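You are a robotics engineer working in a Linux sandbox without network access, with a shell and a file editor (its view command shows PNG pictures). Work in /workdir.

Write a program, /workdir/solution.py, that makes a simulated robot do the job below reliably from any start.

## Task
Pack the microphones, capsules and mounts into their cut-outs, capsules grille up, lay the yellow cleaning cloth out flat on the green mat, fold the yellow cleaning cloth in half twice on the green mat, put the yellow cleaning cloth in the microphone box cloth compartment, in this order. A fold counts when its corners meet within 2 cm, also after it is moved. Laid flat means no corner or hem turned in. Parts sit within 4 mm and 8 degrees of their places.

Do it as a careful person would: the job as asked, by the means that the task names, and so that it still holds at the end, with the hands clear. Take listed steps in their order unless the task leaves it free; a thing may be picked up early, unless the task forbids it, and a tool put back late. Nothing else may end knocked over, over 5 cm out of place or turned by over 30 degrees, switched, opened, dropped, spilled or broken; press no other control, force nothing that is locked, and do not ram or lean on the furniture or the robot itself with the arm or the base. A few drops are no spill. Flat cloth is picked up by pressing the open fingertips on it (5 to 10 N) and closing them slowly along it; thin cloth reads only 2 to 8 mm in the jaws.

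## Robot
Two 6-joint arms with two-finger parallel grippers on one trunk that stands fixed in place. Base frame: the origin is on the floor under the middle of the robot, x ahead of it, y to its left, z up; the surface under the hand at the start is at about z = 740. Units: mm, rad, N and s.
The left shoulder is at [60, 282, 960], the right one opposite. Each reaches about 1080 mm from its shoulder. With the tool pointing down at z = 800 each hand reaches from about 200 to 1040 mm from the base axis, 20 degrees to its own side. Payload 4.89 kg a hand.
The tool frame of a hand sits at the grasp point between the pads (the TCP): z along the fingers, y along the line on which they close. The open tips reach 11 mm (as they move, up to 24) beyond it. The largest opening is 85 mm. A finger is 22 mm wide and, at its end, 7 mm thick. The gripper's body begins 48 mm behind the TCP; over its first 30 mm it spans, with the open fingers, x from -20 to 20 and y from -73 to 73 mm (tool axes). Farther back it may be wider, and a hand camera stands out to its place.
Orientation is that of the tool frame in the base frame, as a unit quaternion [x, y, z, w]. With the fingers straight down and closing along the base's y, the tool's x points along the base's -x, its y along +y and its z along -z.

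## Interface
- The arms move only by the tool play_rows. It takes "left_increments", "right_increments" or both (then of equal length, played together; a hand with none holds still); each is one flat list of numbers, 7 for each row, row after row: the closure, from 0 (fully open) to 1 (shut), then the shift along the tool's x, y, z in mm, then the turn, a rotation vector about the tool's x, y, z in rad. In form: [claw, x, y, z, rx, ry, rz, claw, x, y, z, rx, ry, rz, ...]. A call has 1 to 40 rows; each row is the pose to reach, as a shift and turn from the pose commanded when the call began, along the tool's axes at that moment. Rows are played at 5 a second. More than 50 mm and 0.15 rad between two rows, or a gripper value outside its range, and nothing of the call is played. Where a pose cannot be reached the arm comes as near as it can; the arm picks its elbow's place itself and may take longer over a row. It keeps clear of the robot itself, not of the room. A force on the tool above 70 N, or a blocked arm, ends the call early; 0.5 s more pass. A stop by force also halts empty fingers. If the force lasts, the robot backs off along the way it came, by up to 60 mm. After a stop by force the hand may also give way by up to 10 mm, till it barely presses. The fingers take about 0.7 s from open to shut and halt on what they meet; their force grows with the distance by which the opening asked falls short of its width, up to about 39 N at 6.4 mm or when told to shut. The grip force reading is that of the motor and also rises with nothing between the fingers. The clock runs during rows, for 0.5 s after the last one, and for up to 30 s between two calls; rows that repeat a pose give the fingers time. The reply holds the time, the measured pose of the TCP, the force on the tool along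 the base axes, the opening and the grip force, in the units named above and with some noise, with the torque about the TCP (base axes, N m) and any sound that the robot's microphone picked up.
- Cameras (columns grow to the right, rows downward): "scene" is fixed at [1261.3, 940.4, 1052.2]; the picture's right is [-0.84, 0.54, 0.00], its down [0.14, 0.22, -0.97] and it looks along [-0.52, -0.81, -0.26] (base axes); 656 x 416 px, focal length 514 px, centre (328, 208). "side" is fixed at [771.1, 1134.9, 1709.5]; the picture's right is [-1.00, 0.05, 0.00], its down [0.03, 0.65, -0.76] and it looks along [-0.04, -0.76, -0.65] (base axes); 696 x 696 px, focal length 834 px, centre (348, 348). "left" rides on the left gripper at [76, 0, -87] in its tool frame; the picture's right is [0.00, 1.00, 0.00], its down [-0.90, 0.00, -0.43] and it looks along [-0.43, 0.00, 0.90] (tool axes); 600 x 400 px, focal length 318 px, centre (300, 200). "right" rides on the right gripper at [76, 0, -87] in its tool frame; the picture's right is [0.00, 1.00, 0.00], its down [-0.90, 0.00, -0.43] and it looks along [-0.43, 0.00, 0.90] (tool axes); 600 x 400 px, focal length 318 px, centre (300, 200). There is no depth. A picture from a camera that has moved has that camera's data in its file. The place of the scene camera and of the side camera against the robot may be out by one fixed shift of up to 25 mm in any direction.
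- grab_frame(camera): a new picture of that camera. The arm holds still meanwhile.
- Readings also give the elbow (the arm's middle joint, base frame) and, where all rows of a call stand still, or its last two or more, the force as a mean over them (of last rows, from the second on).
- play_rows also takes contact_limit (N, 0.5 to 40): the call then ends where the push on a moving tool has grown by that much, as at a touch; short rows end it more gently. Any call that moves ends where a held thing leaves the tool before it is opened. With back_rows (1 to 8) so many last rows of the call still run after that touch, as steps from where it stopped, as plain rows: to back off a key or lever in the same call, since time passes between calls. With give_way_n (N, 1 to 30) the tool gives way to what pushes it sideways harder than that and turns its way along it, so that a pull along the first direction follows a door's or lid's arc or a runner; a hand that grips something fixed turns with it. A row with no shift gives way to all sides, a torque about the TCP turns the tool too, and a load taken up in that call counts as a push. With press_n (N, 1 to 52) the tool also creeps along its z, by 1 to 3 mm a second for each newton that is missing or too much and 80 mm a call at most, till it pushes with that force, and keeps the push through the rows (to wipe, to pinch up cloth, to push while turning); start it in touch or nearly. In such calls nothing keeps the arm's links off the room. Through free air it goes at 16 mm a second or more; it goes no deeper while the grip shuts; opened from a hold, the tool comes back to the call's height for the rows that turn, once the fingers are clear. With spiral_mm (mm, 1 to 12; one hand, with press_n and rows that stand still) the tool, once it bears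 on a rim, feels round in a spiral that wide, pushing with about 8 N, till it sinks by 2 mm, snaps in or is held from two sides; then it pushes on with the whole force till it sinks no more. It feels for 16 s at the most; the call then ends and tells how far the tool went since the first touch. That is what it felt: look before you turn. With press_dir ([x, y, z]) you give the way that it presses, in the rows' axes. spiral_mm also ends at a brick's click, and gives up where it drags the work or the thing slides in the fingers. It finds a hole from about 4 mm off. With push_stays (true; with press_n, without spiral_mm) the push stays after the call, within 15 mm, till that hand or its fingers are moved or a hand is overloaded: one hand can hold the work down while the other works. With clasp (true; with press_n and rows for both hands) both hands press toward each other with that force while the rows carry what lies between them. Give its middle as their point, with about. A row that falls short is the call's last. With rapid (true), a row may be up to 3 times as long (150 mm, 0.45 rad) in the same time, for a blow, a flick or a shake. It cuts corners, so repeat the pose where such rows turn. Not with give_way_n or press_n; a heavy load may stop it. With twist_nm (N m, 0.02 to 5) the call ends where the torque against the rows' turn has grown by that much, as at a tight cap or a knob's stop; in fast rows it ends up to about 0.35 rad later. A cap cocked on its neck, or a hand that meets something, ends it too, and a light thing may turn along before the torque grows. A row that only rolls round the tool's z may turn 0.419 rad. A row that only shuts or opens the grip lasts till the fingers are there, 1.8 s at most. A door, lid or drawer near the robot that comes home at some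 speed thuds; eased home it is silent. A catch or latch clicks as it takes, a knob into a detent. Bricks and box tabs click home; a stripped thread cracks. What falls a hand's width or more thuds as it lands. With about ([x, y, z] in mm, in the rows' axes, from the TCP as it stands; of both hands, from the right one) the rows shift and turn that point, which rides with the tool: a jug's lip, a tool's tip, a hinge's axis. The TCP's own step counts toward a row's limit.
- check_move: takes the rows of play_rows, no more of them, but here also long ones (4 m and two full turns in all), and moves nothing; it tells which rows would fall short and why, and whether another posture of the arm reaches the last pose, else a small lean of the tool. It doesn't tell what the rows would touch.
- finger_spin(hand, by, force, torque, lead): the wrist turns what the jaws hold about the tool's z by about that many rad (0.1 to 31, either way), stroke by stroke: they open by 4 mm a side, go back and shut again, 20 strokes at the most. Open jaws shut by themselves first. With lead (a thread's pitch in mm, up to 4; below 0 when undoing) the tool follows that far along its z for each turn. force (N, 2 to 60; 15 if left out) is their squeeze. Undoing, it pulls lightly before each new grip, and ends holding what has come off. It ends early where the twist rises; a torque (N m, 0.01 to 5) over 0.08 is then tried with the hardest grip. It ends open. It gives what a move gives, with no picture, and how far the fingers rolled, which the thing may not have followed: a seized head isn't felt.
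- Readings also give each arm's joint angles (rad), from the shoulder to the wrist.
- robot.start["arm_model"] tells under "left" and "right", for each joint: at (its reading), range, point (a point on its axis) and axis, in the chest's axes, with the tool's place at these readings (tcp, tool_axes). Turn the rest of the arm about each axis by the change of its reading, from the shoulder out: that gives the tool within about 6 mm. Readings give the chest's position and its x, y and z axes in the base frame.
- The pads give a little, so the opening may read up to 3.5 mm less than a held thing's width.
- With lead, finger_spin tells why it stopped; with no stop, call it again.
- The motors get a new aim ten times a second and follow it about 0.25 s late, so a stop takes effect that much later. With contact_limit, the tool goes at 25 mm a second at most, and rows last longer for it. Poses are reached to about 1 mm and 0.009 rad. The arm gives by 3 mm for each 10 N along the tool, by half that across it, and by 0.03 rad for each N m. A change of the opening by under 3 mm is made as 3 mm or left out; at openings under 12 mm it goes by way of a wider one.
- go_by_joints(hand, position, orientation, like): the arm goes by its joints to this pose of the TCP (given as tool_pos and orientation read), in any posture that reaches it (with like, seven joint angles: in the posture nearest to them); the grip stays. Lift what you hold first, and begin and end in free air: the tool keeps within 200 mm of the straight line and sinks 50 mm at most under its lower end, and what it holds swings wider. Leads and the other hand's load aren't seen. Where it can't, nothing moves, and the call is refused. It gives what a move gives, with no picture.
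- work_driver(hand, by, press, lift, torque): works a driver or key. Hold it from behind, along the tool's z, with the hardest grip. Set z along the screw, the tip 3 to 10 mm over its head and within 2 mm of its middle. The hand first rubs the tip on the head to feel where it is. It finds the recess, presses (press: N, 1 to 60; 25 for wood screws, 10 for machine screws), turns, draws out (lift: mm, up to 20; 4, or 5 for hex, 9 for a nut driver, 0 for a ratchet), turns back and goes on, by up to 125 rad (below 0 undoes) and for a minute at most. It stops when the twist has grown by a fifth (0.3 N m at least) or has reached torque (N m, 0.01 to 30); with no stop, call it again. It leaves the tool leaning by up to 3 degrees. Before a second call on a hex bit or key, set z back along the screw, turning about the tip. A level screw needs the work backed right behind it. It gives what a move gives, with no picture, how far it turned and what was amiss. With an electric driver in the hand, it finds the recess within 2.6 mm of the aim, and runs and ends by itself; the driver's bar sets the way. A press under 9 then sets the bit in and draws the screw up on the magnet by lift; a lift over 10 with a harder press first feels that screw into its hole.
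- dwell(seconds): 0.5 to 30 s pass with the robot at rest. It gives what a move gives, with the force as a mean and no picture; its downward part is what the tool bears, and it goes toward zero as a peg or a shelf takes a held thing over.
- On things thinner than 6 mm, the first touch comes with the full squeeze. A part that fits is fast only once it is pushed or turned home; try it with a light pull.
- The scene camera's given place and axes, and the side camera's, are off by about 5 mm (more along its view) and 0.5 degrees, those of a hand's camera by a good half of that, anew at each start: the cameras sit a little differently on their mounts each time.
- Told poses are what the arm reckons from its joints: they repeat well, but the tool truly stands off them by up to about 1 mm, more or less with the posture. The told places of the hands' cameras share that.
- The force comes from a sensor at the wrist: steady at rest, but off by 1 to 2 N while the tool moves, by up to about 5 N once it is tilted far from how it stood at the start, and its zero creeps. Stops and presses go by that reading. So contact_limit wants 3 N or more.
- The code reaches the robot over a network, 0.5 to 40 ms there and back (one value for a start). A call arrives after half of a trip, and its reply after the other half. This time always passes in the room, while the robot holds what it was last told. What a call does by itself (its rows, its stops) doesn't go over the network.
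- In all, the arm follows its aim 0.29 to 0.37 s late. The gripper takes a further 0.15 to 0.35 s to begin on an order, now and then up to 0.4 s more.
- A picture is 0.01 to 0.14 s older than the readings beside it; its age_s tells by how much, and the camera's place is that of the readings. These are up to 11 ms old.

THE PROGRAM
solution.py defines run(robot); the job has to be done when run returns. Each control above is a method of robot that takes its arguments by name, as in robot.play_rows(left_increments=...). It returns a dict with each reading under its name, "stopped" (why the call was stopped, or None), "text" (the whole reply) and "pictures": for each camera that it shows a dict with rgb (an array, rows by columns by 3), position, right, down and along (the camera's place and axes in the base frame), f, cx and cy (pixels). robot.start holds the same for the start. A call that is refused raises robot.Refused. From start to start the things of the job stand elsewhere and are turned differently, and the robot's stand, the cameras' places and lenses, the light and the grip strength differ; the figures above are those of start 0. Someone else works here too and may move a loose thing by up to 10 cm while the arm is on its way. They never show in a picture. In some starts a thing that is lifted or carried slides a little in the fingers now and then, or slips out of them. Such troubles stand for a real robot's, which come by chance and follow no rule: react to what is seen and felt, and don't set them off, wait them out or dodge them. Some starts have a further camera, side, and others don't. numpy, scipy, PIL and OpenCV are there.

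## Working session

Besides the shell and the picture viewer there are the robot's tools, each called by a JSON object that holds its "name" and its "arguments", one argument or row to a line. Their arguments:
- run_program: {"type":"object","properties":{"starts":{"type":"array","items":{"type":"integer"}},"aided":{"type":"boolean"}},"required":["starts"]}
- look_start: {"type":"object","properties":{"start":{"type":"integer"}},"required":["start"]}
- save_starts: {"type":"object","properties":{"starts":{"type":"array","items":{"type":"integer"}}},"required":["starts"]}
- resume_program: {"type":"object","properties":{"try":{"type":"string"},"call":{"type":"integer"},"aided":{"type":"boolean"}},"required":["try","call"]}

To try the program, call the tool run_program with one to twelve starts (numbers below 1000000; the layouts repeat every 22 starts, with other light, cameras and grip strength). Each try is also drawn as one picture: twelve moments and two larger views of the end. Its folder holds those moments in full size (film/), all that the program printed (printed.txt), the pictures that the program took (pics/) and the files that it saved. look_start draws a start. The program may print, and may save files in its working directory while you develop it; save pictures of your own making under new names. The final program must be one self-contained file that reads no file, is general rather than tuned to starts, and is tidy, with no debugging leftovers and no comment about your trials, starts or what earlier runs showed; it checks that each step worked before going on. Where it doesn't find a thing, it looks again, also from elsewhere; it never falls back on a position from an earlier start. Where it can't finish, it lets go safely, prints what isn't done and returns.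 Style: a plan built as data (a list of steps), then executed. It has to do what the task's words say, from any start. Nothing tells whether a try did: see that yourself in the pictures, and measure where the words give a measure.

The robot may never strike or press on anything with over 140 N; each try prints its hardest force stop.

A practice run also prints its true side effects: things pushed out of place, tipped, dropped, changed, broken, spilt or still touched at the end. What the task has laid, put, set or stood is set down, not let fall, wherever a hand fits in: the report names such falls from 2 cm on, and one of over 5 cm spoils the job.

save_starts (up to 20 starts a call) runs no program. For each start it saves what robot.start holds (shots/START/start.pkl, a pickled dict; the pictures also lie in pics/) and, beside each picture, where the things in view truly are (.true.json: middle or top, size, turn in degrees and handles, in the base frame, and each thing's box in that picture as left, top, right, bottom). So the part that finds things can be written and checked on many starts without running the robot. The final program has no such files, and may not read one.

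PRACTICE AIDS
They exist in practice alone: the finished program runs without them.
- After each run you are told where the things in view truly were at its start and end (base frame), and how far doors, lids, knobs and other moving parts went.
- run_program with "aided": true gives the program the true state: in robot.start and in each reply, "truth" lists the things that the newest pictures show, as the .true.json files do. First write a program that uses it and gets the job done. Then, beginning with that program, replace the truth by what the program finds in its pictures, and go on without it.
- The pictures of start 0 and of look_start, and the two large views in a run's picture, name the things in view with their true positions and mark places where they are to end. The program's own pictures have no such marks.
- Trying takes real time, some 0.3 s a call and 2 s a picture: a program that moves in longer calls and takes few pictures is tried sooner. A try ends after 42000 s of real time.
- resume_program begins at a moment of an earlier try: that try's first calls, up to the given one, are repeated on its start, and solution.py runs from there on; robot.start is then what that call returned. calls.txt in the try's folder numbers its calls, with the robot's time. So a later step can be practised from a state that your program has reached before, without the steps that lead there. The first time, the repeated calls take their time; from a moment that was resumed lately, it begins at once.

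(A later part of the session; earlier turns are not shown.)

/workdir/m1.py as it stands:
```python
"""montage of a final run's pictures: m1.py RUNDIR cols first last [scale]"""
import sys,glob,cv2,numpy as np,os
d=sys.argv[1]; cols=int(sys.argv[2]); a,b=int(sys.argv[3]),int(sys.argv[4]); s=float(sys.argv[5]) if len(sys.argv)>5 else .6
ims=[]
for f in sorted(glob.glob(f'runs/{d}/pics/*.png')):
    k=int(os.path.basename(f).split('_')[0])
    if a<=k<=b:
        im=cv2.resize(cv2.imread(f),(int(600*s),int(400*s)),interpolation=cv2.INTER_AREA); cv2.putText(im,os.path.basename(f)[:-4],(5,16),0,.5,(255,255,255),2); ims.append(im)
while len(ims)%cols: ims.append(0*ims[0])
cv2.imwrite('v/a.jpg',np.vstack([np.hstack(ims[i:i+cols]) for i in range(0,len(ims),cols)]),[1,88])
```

View /workdir/v/a.jpg

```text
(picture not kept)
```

```bash
cd /workdir && cat fin/g_hands.py fin/h_flatten.py
```

```text
# ---------------------------------------------------------------- pinching and carrying the cloth

LAYER = 2.0                       # the cloth's thickness
RIGHT_HEM = -180.0                # the mat's y at which the cloth's right side is to lie
GATHERED = 8.0                    # the opening down to which the fingers close under a press
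FIRM = 12.0                       # the least grip force of fingers that are truly shut

Hold = namedtuple("Hold", "spot line width cost", defaults=[0.0])       # a pinch; its closing line points to the outer finger
Grip = namedtuple("Grip", "hold tip axes twist last_axes")


def shortening(opening):
    """By how much the open fingers are shorter than the shut ones."""
    return 56.7 - np.sqrt(57.0 ** 2 - (opening / 2 - 6.0) ** 2)


def edge_drop(axes, opening=0.0):
    """How far the lowest edge of the fingers lies under the point between their tips."""
    return 11 * abs(axes[2, 0]) + (7 + opening / 2) * abs(axes[2, 1]) - shortening(opening)


def tilted(axes, toward, angle):
    """The axes with the hand's body tipped toward this direction."""
    return turn(np.cross(UP, toward) * angle) @ axes


def descent(end, way, length, run_up):
    """Points along which a hanging cloth is drawn down, so that its lower edge is swept back and it lies without slack."""
    return [end - way * back + UP * up for back, up in ((length + run_up, length + 12), (length - 25, length - 38), (30, 24), (0, 0))]


def arcs(starts, goals, twist):
    """For each hand (point, turn made) on the way to its goal, while the pair turns about its middle."""
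    first, last = (np.mean(list(points.values()), 0) for points in (starts, goals))
    shares = np.linspace(0.0, 1.0, 2 + int(abs(twist) / 0.3) * (len(starts) - 1))[:-1]
    return {hand: [((1 - share) * (first + turn(UP * share * twist) @ (starts[hand] - first))
                    + share * (last + turn(UP * (share - 1) * twist) @ (goals[hand] - last)), turn(UP * share * twist))
                   for share in shares] for hand in starts}


class ClothHands:
    """Pinches the cloth, carries it and lets it go, with one hand or both."""

    def __init__(self, scene):
        self.scene, self.rig, self.arms = scene, scene.rig, scene.arms

    def mat_axis(self, quarters=0):
        return heading(self.scene.mat[2] + quarters * np.pi / 2)

    def front(self):
        """The mat's x at which the cloth's near side is to lie."""
        return next((x for x in np.arange(-166, -110, 8.0)
                     if self.arms["left"].reaches(self.scene.on_mat(x + 38, 60), tool_down(0), 40)), -110.0)

    def may_pinch(self, spot):
        box = self.scene.box
        return (clearance(spot, box, BOX_HALF) > 30 and within(self.scene.mat, spot)[0] > self.scene.edge + 24
                or clearance(spot, compartment_of(box), COMPARTMENT_HALF) < -40)

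    def run_up(self, ends, way, length):
        """The longest run-up for a descent that the hands can reach."""
        for run_up in (75, 60, 45, 35, 25):
            starts = {hand: descent(end, way, length, run_up)[0] + 15 * heading(self.arms[hand].bearing(end)) for hand, end in ends.items()}
            if all(self.arms[hand].reaches(start, self.arms[hand].stretched(start, tool_down(0.0))) for hand, start in starts.items()):
                return run_up
        return 15

    def options(self, hand, holds, twist, swing, course, dodges):
        """The ways in which this hand can take the cloth and bring it along, as (cost, grip, poses)."""
        arm = self.arms[hand]
        for hold, side, dodge in itertools.product(holds, (np.pi / 2, -np.pi / 2), dodges):
            yaw, spot = hold.line + side, at(hold.spot, TABLE + level_at(self.scene.box, hold.spot))
            lean = arm.upright(spot, yaw, dodge)
            if lean is None or not self.may_pinch(spot):
                continue
            axes = tool_down(yaw, lean)
            last_axes = tool_down(yaw + twist, arm.upright(course[-1], yaw + twist, dodge, 0.36) or dodge)
            tip = spot + heading(yaw) * np.clip(60 * lean, -8, 8) + UP * edge_drop(axes, hold.width)
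            carried = [(point, made @ axes) for point, made in swing] + [(point, last_axes) for point in course]
            poses = [(tip, axes, hold.width), (tip - heading(hold.line) * hold.width / 2, axes, 0.0)]
            poses += [(point, arm.stretched(point, attitude), 0.0) for point, attitude in carried]
            rolls = np.array([arm.posture(*pose[:2])[1] for pose in poses])
            if all(arm.reaches(*pose[:2]) for pose in poses[:1] + poses[2:]) and (len(dodges) == 1 or abs(np.diff(rolls)).max() < 2.0):
                cost = hold.cost + 1.5 * abs(lean) + np.hypot(*poses[-1][1][2, :2]) + 0.05 * abs(rolls).max() + 0.2 * np.ptp(rolls)
                yield cost, Grip(hold, tip, axes, twist, last_axes), poses

    def plan(self, holds, twist, courses):
        """The best grips out of each hand's holds with which the cloth can be turned so far and follow the courses; or None."""
        swings = arcs({hand: own[0].spot + UP * 90 for hand, own in holds.items()}, {hand: own[0] for hand, own in courses.items()}, twist)
        dodges = (0.0,) if len(holds) == 1 else (0.0, 0.15, -0.15, 0.3, -0.3, 0.45, -0.45)
        options = [list(self.options(hand, own, twist, swings[hand], courses[hand], dodges)) for hand, own in holds.items()]
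        for choice in sorted(itertools.product(*options), key=lambda choice: sum(option[0] for option in choice)):
            grips, poses = ({hand: option[index] for hand, option in zip(holds, choice)} for index in (1, 2))
            if len(holds) == 1 or (self.rig.gap({hand: own[:2] for hand, own in poses.items()}) > 4 and self.rig.gap(poses) > 4
                                   and self.rig.gap(self.rig.rows(self.approach(grips, 1), 45.0)) > 4):
                return grips
        return None

    def approach(self, grips, layers):
        """The ways of the open fingertips to just over the cloth."""
        ways = {}
        for hand, grip in grips.items():
            now, tip = self.arms[hand].tip, grip.tip + UP * (LAYER * layers + 1)
            ways[hand] = [(tip + UP * rise, grip.axes, grip.hold.width) for rise in (70, 28, 9, 0)]
            ways[hand] = ways[hand][2:] if np.linalg.norm(now - tip) < 25 else [(at(now, max(now[2], TABLE + 60)),)] + ways[hand]
        return ways

    def holds(self, hand, least=0.25):
        return self.arms[hand].opening == 0 and self.rig.read(hand, "opening") > least and self.rig.read(hand, "grip_force") > 1.5

    def shut(self, hands):
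        """Shuts the fingers in a move of its own; those that halt without force are eased and shut again."""
        for attempt in range(3):
            if attempt:
                self.rig.move(**{hand: [(None, None, max(GATHERED, self.rig.read(hand, "opening") + 4))] for hand in hands})
            self.rig.move(**{hand: [(None, None, 0.0)] for hand in hands})
            hands = [hand for hand in hands if self.rig.read(hand, "grip_force") < FIRM]
            if not hands:
                return

    def pinch(self, grips, layers=1, slide=1.0, least=0.25):
        """Presses the open fingertips on the cloth and shuts them; with `slide` the inner finger keeps its place."""
        rig, missing = self.rig, grips
        for attempt in range(3):
            if rig.move(**self.approach(missing, layers)):
                break
            rows = {}
            for hand, (hold, _, axes, *_) in missing.items():
                out = axes[:, 1] * np.sign(axes[:, 1] @ heading(hold.line))
                closing = list(np.linspace(hold.width, GATHERED, 6)) + [GATHERED]
                rows[hand] = [(self.arms[hand].tip - slide * out * (hold.width - opening) / 2, axes, opening)
                              for opening in [hold.width] * 4 + closing]
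            rig.play(rows, press_n=8 + attempt)
            self.shut(missing)
            rig.move(step=8, hold=1, **{hand: [(self.arms[hand].tip + UP * 14,)] for hand in missing})
            log("PINCH", attempt, layers, {hand: (rig.read(hand, "opening"), rig.read(hand, "grip_force"), round(57 * np.hypot(*grips[hand].axes[2, :2]))) for hand in missing})
            for hand in missing:
                self.arms[hand].sync(rig.reply)
            missing = {hand: grip._replace(hold=grip.hold._replace(width=grip.hold.width + 4),
                                           tip=grip.tip - 4 * slide * heading(grip.hold.line))
                       for hand, grip in missing.items() if not self.holds(hand, least)}
            if not missing:
                return True
            rig.move(**{hand: [(None, None, 36.0)] for hand in missing})
        self.set_down()
        return False

    def low(self, hand, point, axes, opening=0.0):
        """The pose in which the lowest edge of the fingers is as high as this point."""
        axes = self.arms[hand].stretched(point, axes)
        return point + UP * edge_drop(axes, opening), axes, opening

    def raised(self, hand):
        tip = self.arms[hand].tip
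        return (at(tip, max(tip[2], TABLE + 100)),)

    def follow(self, ways, step):
        """Moves the pinched cloth along the ways; if it is lost, sets down what is left."""
        stopped = self.rig.move(step=step, hold=1, **ways)
        if stopped or not all(map(self.holds, ways)):
            log("LOST", stopped, [self.rig.read(hand, "opening") for hand in ways])
            self.set_down()
            return False
        return True

    def hoist(self, grips, goals, height, step):
        """Lifts the cloth straight up to this height and swings it to the goals."""
        twist = next(iter(grips.values())).twist
        swings = arcs({hand: at(self.arms[hand].tip, TABLE + height) for hand in grips}, goals, twist)
        return self.follow({hand: [(point, made @ grip.axes) for point, made in swings[hand]] + [(goals[hand], grip.last_axes)]
                            for hand, grip in grips.items()}, step)

    def carry(self, grips, courses, step):
        return self.follow({hand: [self.low(hand, point, grips[hand].last_axes) for point in course]
                            for hand, course in courses.items()}, step)

    def sweep(self, grips, ends, length):
        """Lets go, and brushes the pinched ridge down and outward with the inner finger."""
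        ways = {}
        for hand, grip in grips.items():
            out = heading(grip.hold.line + grip.twist)
            ways[hand] = [self.low(hand, ends[hand] + out * share * length, grip.last_axes, 16.0)
                          for share in (0, 0, 0, 0, 0.15, 0.3, 0.5, 0.75, 1)]
            ways[hand] += [(ways[hand][-1][0] + UP * rise,) for rise in (10, 35, 75)]
        if self.rig.move(**ways):
            self.set_down()

    def unpinch(self, grips):
        """Opens under a light press, the inner finger at rest, so that the outer one draws the pinched ridge flat."""
        rows = {}
        for hand, grip in grips.items():
            arm, out, wide = self.arms[hand], heading(grip.hold.line + grip.twist), grip.hold.width + 24
            rows[hand] = [(arm.tip + out * opening / 2 + UP * (edge_drop(arm.axes, opening) - edge_drop(arm.axes)), arm.axes, opening)
                          for opening in [0, 0, 0, 6, 12, 12, *np.arange(18, wide, 6), wide, wide]]
        self.rig.play(rows, press_n=4)
        self.rig.move(step=20, **{hand: [(self.arms[hand].tip + UP * 10,), (self.arms[hand].tip + UP * 70,)] for hand in grips})

    def set_down(self):
        """Lets go and lifts the hands clear; a cloth that hangs from them is first drawn down on the mat."""
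        scene, rig = self.scene, self.rig
        depths = {hand: within(scene.mat, arm.tip)[0] - scene.edge for hand, arm in self.arms.items() if self.holds(hand)}
        holder = next((hand for hand, depth in depths.items() if depth < 44 or self.arms[hand].tip[2] > TABLE + 60), None)
        if holder and min(depths.values()) < 150:
            inward = (150 - min(depths.values())) * self.mat_axis()
            rig.move(step=25, **{hand: [self.raised(hand), (self.raised(hand)[0] + inward,)] for hand in HANDS})
        free = [hand for hand in HANDS if hand != holder]
        rig.move(**{hand: [(None, None, max(self.arms[hand].opening, 30.0))] for hand in free})
        rig.move(**{hand: [self.raised(hand)] for hand in free})
        if holder:
            arm, end = self.arms[holder], scene.on_mat(self.front() + 60, RIGHT_HEM + 45, LAYER + 4)
            scene.travel(holder, at(arm.tip, TABLE + 380), arm.axes, 0.0)
            if rig.move(step=35, **{holder: [self.low(holder, point, arm.axes) for point in descent(end, -self.mat_axis(), 280, 20)]}):
                rig.move(step=5, options={"contact_limit": 5}, **{holder: [(at(arm.tip, TABLE + 30),)]})
            rig.move(**{holder: [(None, None, 30.0)]})
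            rig.move(**{holder: [self.raised(holder)]})
            scene.cloth = scene.on_mat(0, -120)


# ---------------------------------------------------------------- laying the cloth flat

PINCH_WIDTH = 32.0
MOST_SPREADS = 60                 # over the whole job


def holds_at(corner, wish):
    """Pinches with both fingertips on this tip of the outline; best is a closing line turned by `wish` from its middle."""
    half, holds = np.clip(corner.angle / 2, 0.55, 0.95), []
    normals = np.array([heading(angle_of(corner.out) + sign * (np.pi / 2 - half)) for sign in (1, -1)])
    for swing in np.radians([-45, -22, 0, 22, 45]):
        line = angle_of(corner.out) + swing
        insets = (PINCH_WIDTH / 2 + 7) * abs(normals @ heading(line)) + 11 * abs(normals @ heading(line + np.pi / 2)) + 3
        spot = corner.point[:2] - np.linalg.solve(normals[:, :2], insets)
        holds.append(Hold(at(spot, TABLE), line, PINCH_WIDTH, 0.6 * abs(swing - wish)))
    return sorted(holds, key=lambda hold: hold.cost)


def inset(corner, hold, twist):
    """From the tip to the finger that stays, when both are turned so far."""
    return turn(UP * twist) @ at(hold.spot - hold.width / 2 * heading(hold.line) - corner.point, 0)


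class Flattener(ClothHands):
    """Hangs the cloth from two corners and draws it down on the mat, again and again till it lies flat."""

    def __init__(self, scene):
        super().__init__(scene)
        self.random = np.random.default_rng(0)
        self.areas = []           # the share of the cloth that lay open, before each move
        self.laid = []            # where the held tips were let go, and how sure it was that they are corners
        self.trail = None         # the way in which the cloth trailed behind the hands
        self.turned = True        # whether the last move turned the cloth
        self.combed = False       # whether it drew the cloth over the table's edge
        self.accepted = None      # the number of moves after which it last lay flat

    def flatten(self):
        while len(self.areas) < MOST_SPREADS:
            outline = self.scene.see_cloth()
            if self.lies_flat(outline) and self.accepted != len(self.areas):
                self.laid, self.trail, self.accepted = [], None, len(self.areas)
                return
            self.areas.append(area_of(outline) / SIDE ** 2)
            moves = self.finishing_moves(outline) + self.opening_moves(outline)
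            self.laid, self.trail = [], None
            if not any(move() for _, move in sorted(moves, key=lambda entry: -entry[0])[:40]):
                self.fetch(outline)
        raise Hopeless("the cloth does not come to lie flat")

    def lies_flat(self, outline):
        """Whether the outline is the full square with all its corners, on the mat and placed for folding."""
        area, shortest, bluntest = (np.interp(len(self.areas), (12, 32), limits) for limits in ((1.01, 0.995), (284, 278), (9.5, 12)))
        if area_of(outline) < area * SIDE ** 2:
            return False
        square = quadrangle(outline, self.scene.mat)
        points = within(self.scene.mat, [corner.point for corner in square])[:, :2]
        tips = np.array([outline[(outline @ corner.out).argmax()] for corner in square])
        return (all(corner.lengths[0] < SIDE + 20 and abs(corner.angle - np.pi / 2) < 0.09 and corner.gap < bluntest for corner in square)
                and np.linalg.norm(tips - np.roll(tips, 1, 0), axis=1).min() > shortest
                and (abs(points) < np.add(MAT_HALF, 8)).all() and points[:2, 1].mean() < RIGHT_HEM + 25)

    def finishing_moves(self, outline):
        """For a cloth that is nearly open: spreads by one of its sides that comb out the worse corners, as (worth, move)."""
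        if self.areas[-1] < 0.75:
            return []
        square = quadrangle(outline, self.scene.mat)
        flaws = [max(corner.gap - 8, 0) for corner in square]
        if self.areas[-1] < 0.85 and max(flaws) > 20:
            return []
        near_right, far_right, far_left, near_left = (
            corner._replace(point=corner.point - max(corner.gap - 5, 0) * corner.out) for corner in square)
        again = self.turned and flaws[0] > flaws[2] + 0.3 * flaws[1]
        back = self.combed and flaws[1] > 10 and flaws[0] + flaws[3] < 3
        stale = self.combed and not self.turned and self.areas[-1] < self.areas[-2] + 0.04
        sides = [(7 + 4 * again - 5.5 * stale, far_left, far_right, 1), (9, far_right, near_right, 1),
                 (6 + 6 * back, near_left, near_right, -1), (5, near_right, far_right, -1)]
        return [(worth, partial(self.spread, left, right, sense)) for worth, left, right, sense in sides
                if abs(np.linalg.norm(left.point - right.point) - SIDE) < 70]

    def sureness(self, corner, outline):
        """From 0 to 1: how sure it is that this tip is a corner: by its looks, now or when it was taken, or as it hung lowest."""
        signs = [trueness(corner)] + [0.7 * was for point, was in self.laid if np.linalg.norm((point - corner.point)[:2]) < 30]
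        if self.trail is not None and corner.angle < 2.6:
            signs.append(0.45 * np.exp(-(((outline - corner.point) @ self.trail).max() / 50) ** 2))
        return max(signs)

    def opening_moves(self, outline):
        """Draws by one tip and spreads by two, as (worth, move); worth most are sure corners with a straight hem between them."""
        corners, moves = corners_of(outline), []
        stuck = len(self.areas) % 4 == 0 and max(self.areas[-4:]) < 0.6
        for corner in corners:
            sure = self.sureness(corner, outline)
            moves.append((sure - 0.3 + 2 * stuck + 0.2 * self.random.random(), partial(self.draw, corner)))
            ahead = np.roll(outline, -np.linalg.norm(outline - corner.point, axis=1).argmin(), 0)
            for sense, path in ((-1, ahead[::-1]), (1, ahead)):
                for other in corners * (sense < 0) + [edge_point(path, 200.0, sense)]:
                    chord = other.point - corner.point
                    edge = path[:np.linalg.norm(path - other.point, axis=1).argmin() + 1]
                    length, inward = np.linalg.norm(chord), sense * np.cross(UP, unit(chord))
                    if not 130 < length < SIDE + 20 or np.mean((outline - corner.point) @ inward > 0) < 0.6:
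                        continue
                    straight = np.exp(-(abs((edge - corner.point) @ inward).max() / 14) ** 2)
                    again = sum(np.linalg.norm((point - tip.point)[:2]) < 50 for point, _ in self.laid for tip in (corner, other)) > 1
                    worth = (sure + self.sureness(other, outline) + 0.3 * length / SIDE - 1.5 * again + 0.2 * self.random.random()
                             + 0.4 * straight * (length / SIDE + (length > SIDE - 30)))
                    first, second = (corner, other)[::sense]
                    moves += [(worth, partial(self.spread, first, second, -1)), (worth + 0.05, partial(self.spread, second, first, 1))]
        return moves

    def fetch(self, outline):
        """Takes the cloth wherever a hand can, and draws it down on the mat."""
        inner = np.float32(outline[::4, :2])
        spots = [at(spot, TABLE) for spot in itertools.product(*map(np.arange, inner.min(0), inner.max(0), (12, 12)))
                 if cv2.pointPolygonTest(inner, tuple(map(float, spot)), True) > 16]
        for hand, arm in self.arms.items():
            for spot in sorted(spots, key=lambda spot: np.linalg.norm(spot - arm.base) + 40 * self.random.random()):
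                over = {hand: [spot + UP * 120]}
                grips = self.plan({hand: [Hold(spot, arm.bearing(spot) + np.pi / 2, 44.0)]}, 0.0, over)
                if grips:
                    log("FETCH", hand, within(self.scene.mat, spot)[:2])
                    if self.pinch(grips, 2, 0.0) and self.carry(grips, over, 25.0):
                        self.set_down()
                    return
        raise Halt("the cloth is out of reach")

    def draw(self, corner):
        """Draws the cloth out by this tip to the mat's right side, where both hands reach it; False if it can't be taken."""
        scene = self.scene
        goal, way = scene.on_mat(self.front() + 230, RIGHT_HEM - 12, LAYER + 1), heading(scene.mat[2] - 1.25)
        along = at(goal - corner.point, 0)
        dragged = np.linalg.norm(along) > 80 and unit(along) @ corner.out > 0.2 and unit(along) @ way > 0.4
        holds, twist = holds_at(corner, 0.0), wrap(angle_of(way) - angle_of(corner.out))

        def courses(hold):
            end = goal + inset(corner, hold, twist)
            if dragged:
                return {"left": [hold.spot + 0.25 * (end - hold.spot) + UP * 45, end - way * 30 + UP * 24, end]}
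            return {"left": [at((hold.spot + scene.on_mat(-60, 0)) / 2, TABLE + 390)] + descent(end, way, 340, 25)}

        grips = self.plan({"left": holds}, twist, courses(holds[0]))
        if grips is None:
            return False
        log("DRAW", within(scene.mat, corner.point)[:2].round().tolist(), round(trueness(corner), 2), dragged)
        if self.pinch(grips) and self.carry(grips, courses(grips["left"].hold), 35.0):
            self.unpinch(grips)
            scene.cloth, self.laid, self.trail = (goal + scene.on_mat(-60, 150)) / 2, [(goal, trueness(corner))], -way
        self.turned, self.combed = True, False
        return True

    def spread(self, left, right, sense):
        """Hangs the cloth from these two tips, stretches it and draws it down flat; False if the hands can't take them.

        With sense -1 it is drawn toward the robot, with +1 away from it, over the table's edge, which combs it out.
        """
        scene, corners = self.scene, {"left": left, "right": right}
        way, aside, front = sense * self.mat_axis(), self.mat_axis(1), self.front()
        twist = wrap(angle_of(aside) - angle_of(left.point - right.point))

        def courses(holds, span):
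            insets = {hand: inset(corners[hand], holds[hand], twist) for hand in HANDS}
            back = {hand: np.clip(-way @ insets[hand], 10, 45) for hand in HANDS}
            y = RIGHT_HEM + np.clip(aside @ insets["right"], 25, 45)
            ends = {hand: scene.on_mat(front + SIDE / 2 + sense * (SIDE / 2 - back[hand]), y + span * (hand == "left"), LAYER + 1)
                    for hand in HANDS}
            length = SIDE - np.mean(list(back.values()))
            if sense > 0 and front < scene.edge + 64:
                edge = front + length - scene.edge + 6
                combing = [(edge - 120, length + 65), (edge + 40, length + 45), (edge + 40, 150), (edge - 25, 40), (30, 24), (0, 0)]
                return {hand: [end - way * short + UP * up for short, up in combing] for hand, end in ends.items()}
            run_up = self.run_up(ends, way, length)
            return {hand: [end - way * 200 + UP * (length + 65)] + descent(end, way, length, run_up) for hand, end in ends.items()}

        holds = {"left": holds_at(left, sense * np.pi / 4), "right": holds_at(right, -sense * np.pi / 4)}
        span = np.clip(np.linalg.norm(left.point - right.point) - 90, 120, SIDE - 105)
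        slack, taut = (courses({hand: own[0] for hand, own in holds.items()}, width) for width in (span, span + 55))
        grips = self.plan(holds, twist, {hand: slack[hand][:1] + taut[hand][1:3] + slack[hand][1:] for hand in HANDS})
        if grips is None:
            return False
        log("SPREAD", sense, round(np.degrees(twist)), [(within(scene.mat, c.point)[:2].round().tolist(), round(trueness(c), 2), round(np.degrees(wrap(grips[h].hold.line - angle_of(c.out))))) for h, c in corners.items()])
        holds = {hand: grip.hold for hand, grip in grips.items()}
        self.turned, self.combed = abs(twist) > 0.6, sense > 0
        if not (self.pinch(grips) and self.hoist(grips, {hand: own[0] for hand, own in courses(holds, span).items()}, 100.0, 35.0)):
            return True
        self.rig.move(step=4, options={"contact_limit": 3}, left=[(courses(holds, SIDE - 45)["left"][0],)])
        for arm in self.arms.values():
            arm.sync(self.rig.reply)
        taut = courses(holds, aside @ (self.arms["left"].tip - self.arms["right"].tip) - 4)
        log("WIDTH", round(aside @ (self.arms["left"].tip - self.arms["right"].tip)), [self.rig.read(hand, "opening") for hand in HANDS])
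        if not all(map(self.holds, HANDS)):
            self.set_down()
        elif self.carry(grips, {hand: own[1:-1] for hand, own in taut.items()}, 30.0) and self.touch_down(grips, taut, way):
            self.unpinch(grips)
            self.laid = [(taut[hand][-1] - inset(corners[hand], holds[hand], twist), trueness(corners[hand])) for hand in HANDS]
            scene.cloth, self.trail = scene.on_mat(front + SIDE / 2, RIGHT_HEM + SIDE / 2), -way
        return True

    def touch_down(self, grips, courses, way):
        """Lowers the hands inward, if they have the room, and slides them out again, so that the hanging tips are not laid under."""
        outs = {hand: heading(grip.hold.line + grip.twist) for hand, grip in grips.items()}
        self.rig.move(step=30, hold=1, **{hand: [self.low(hand, courses[hand][-1] - out * (20 + 12 * max(way @ out, 0)), grips[hand].last_axes)]
                                          for hand, out in outs.items()})
        return self.carry(grips, {hand: course[-1:] for hand, course in courses.items()}, 10.0)
```

```bash
cd /workdir && ls runs/049_start3306/pics | grep png | tail -16 | tr '\n' ' '; echo; ls runs/049_start3308/pics | grep png | tail -16 | tr '\n' ' '; echo; python3 m1.py 049_start3306 4 190 400 0.75; cp v/a.jpg v/b.jpg; python3 m1.py 049_start3308 4 640 900 0.75; grep -h "LOST" runs/04[5-8]*/log.txt | head -40; ls runs/048_start2294 | head -5
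```

```text
241_left.png 255_left.png 265_left.png 272_left.png 279_left.png 284_left.png 290_left.png 296_left.png 298_left.png 310_left.png 313_left.png 315_left.png 317_left.png 325_left.png 327_left.png 336_left.png 
645_left.png 658_left.png 672_left.png 685_left.png 695_left.png 701_left.png 707_left.png 712_left.png 717_left.png 723_left.png 725_left.png 735_left.png 737_left.png 739_left.png 741_right.png 749_right.png 
LOST the left hand fell short [2.1, 2.1]
LOST stopped in row 15 (right hand): the held thing left the tool; the commanded pose is now the measured one [2.0, 0.0]
LOST stopped in row 30 (left hand): the held thing left the tool; the commanded pose is now the measured one [0.0, 1.5]
LOST the left hand fell short [1.6, 1.6]
LOST stopped in row 14 (left hand): the held thing left the tool; the commanded pose is now the measured one [0.0]
LOST the left hand fell short [2.8, 1.6]
LOST None [0.0, 2.0]
LOST stopped in row 12 (right hand): the held thing left the tool; the commanded pose is now the measured one [2.0, 0.0]
LOST stopped in row 14 (right hand): the held thing left the tool; the commanded pose is now the measured one [1.6, 0.0]
LOST stopped in row 10 (left hand): the held thing left the tool; the commanded pose is now the measured one [0.0, 1.8]
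LOST stopped in row 19 (left hand): the held thing left the tool; the commanded pose is now the measured one [0.0, 2.1]
LOST stopped in row 15 (right hand): the held thing left the tool; the commanded pose is now the measured one [2.0, 0.0]
LOST stopped in row 3 (right hand): the held thing left the tool; the commanded pose is now the measured one [2.0, 0.0]
calls.txt
film.png
log.txt
p001_left.pkl
p002_left.pkl
```

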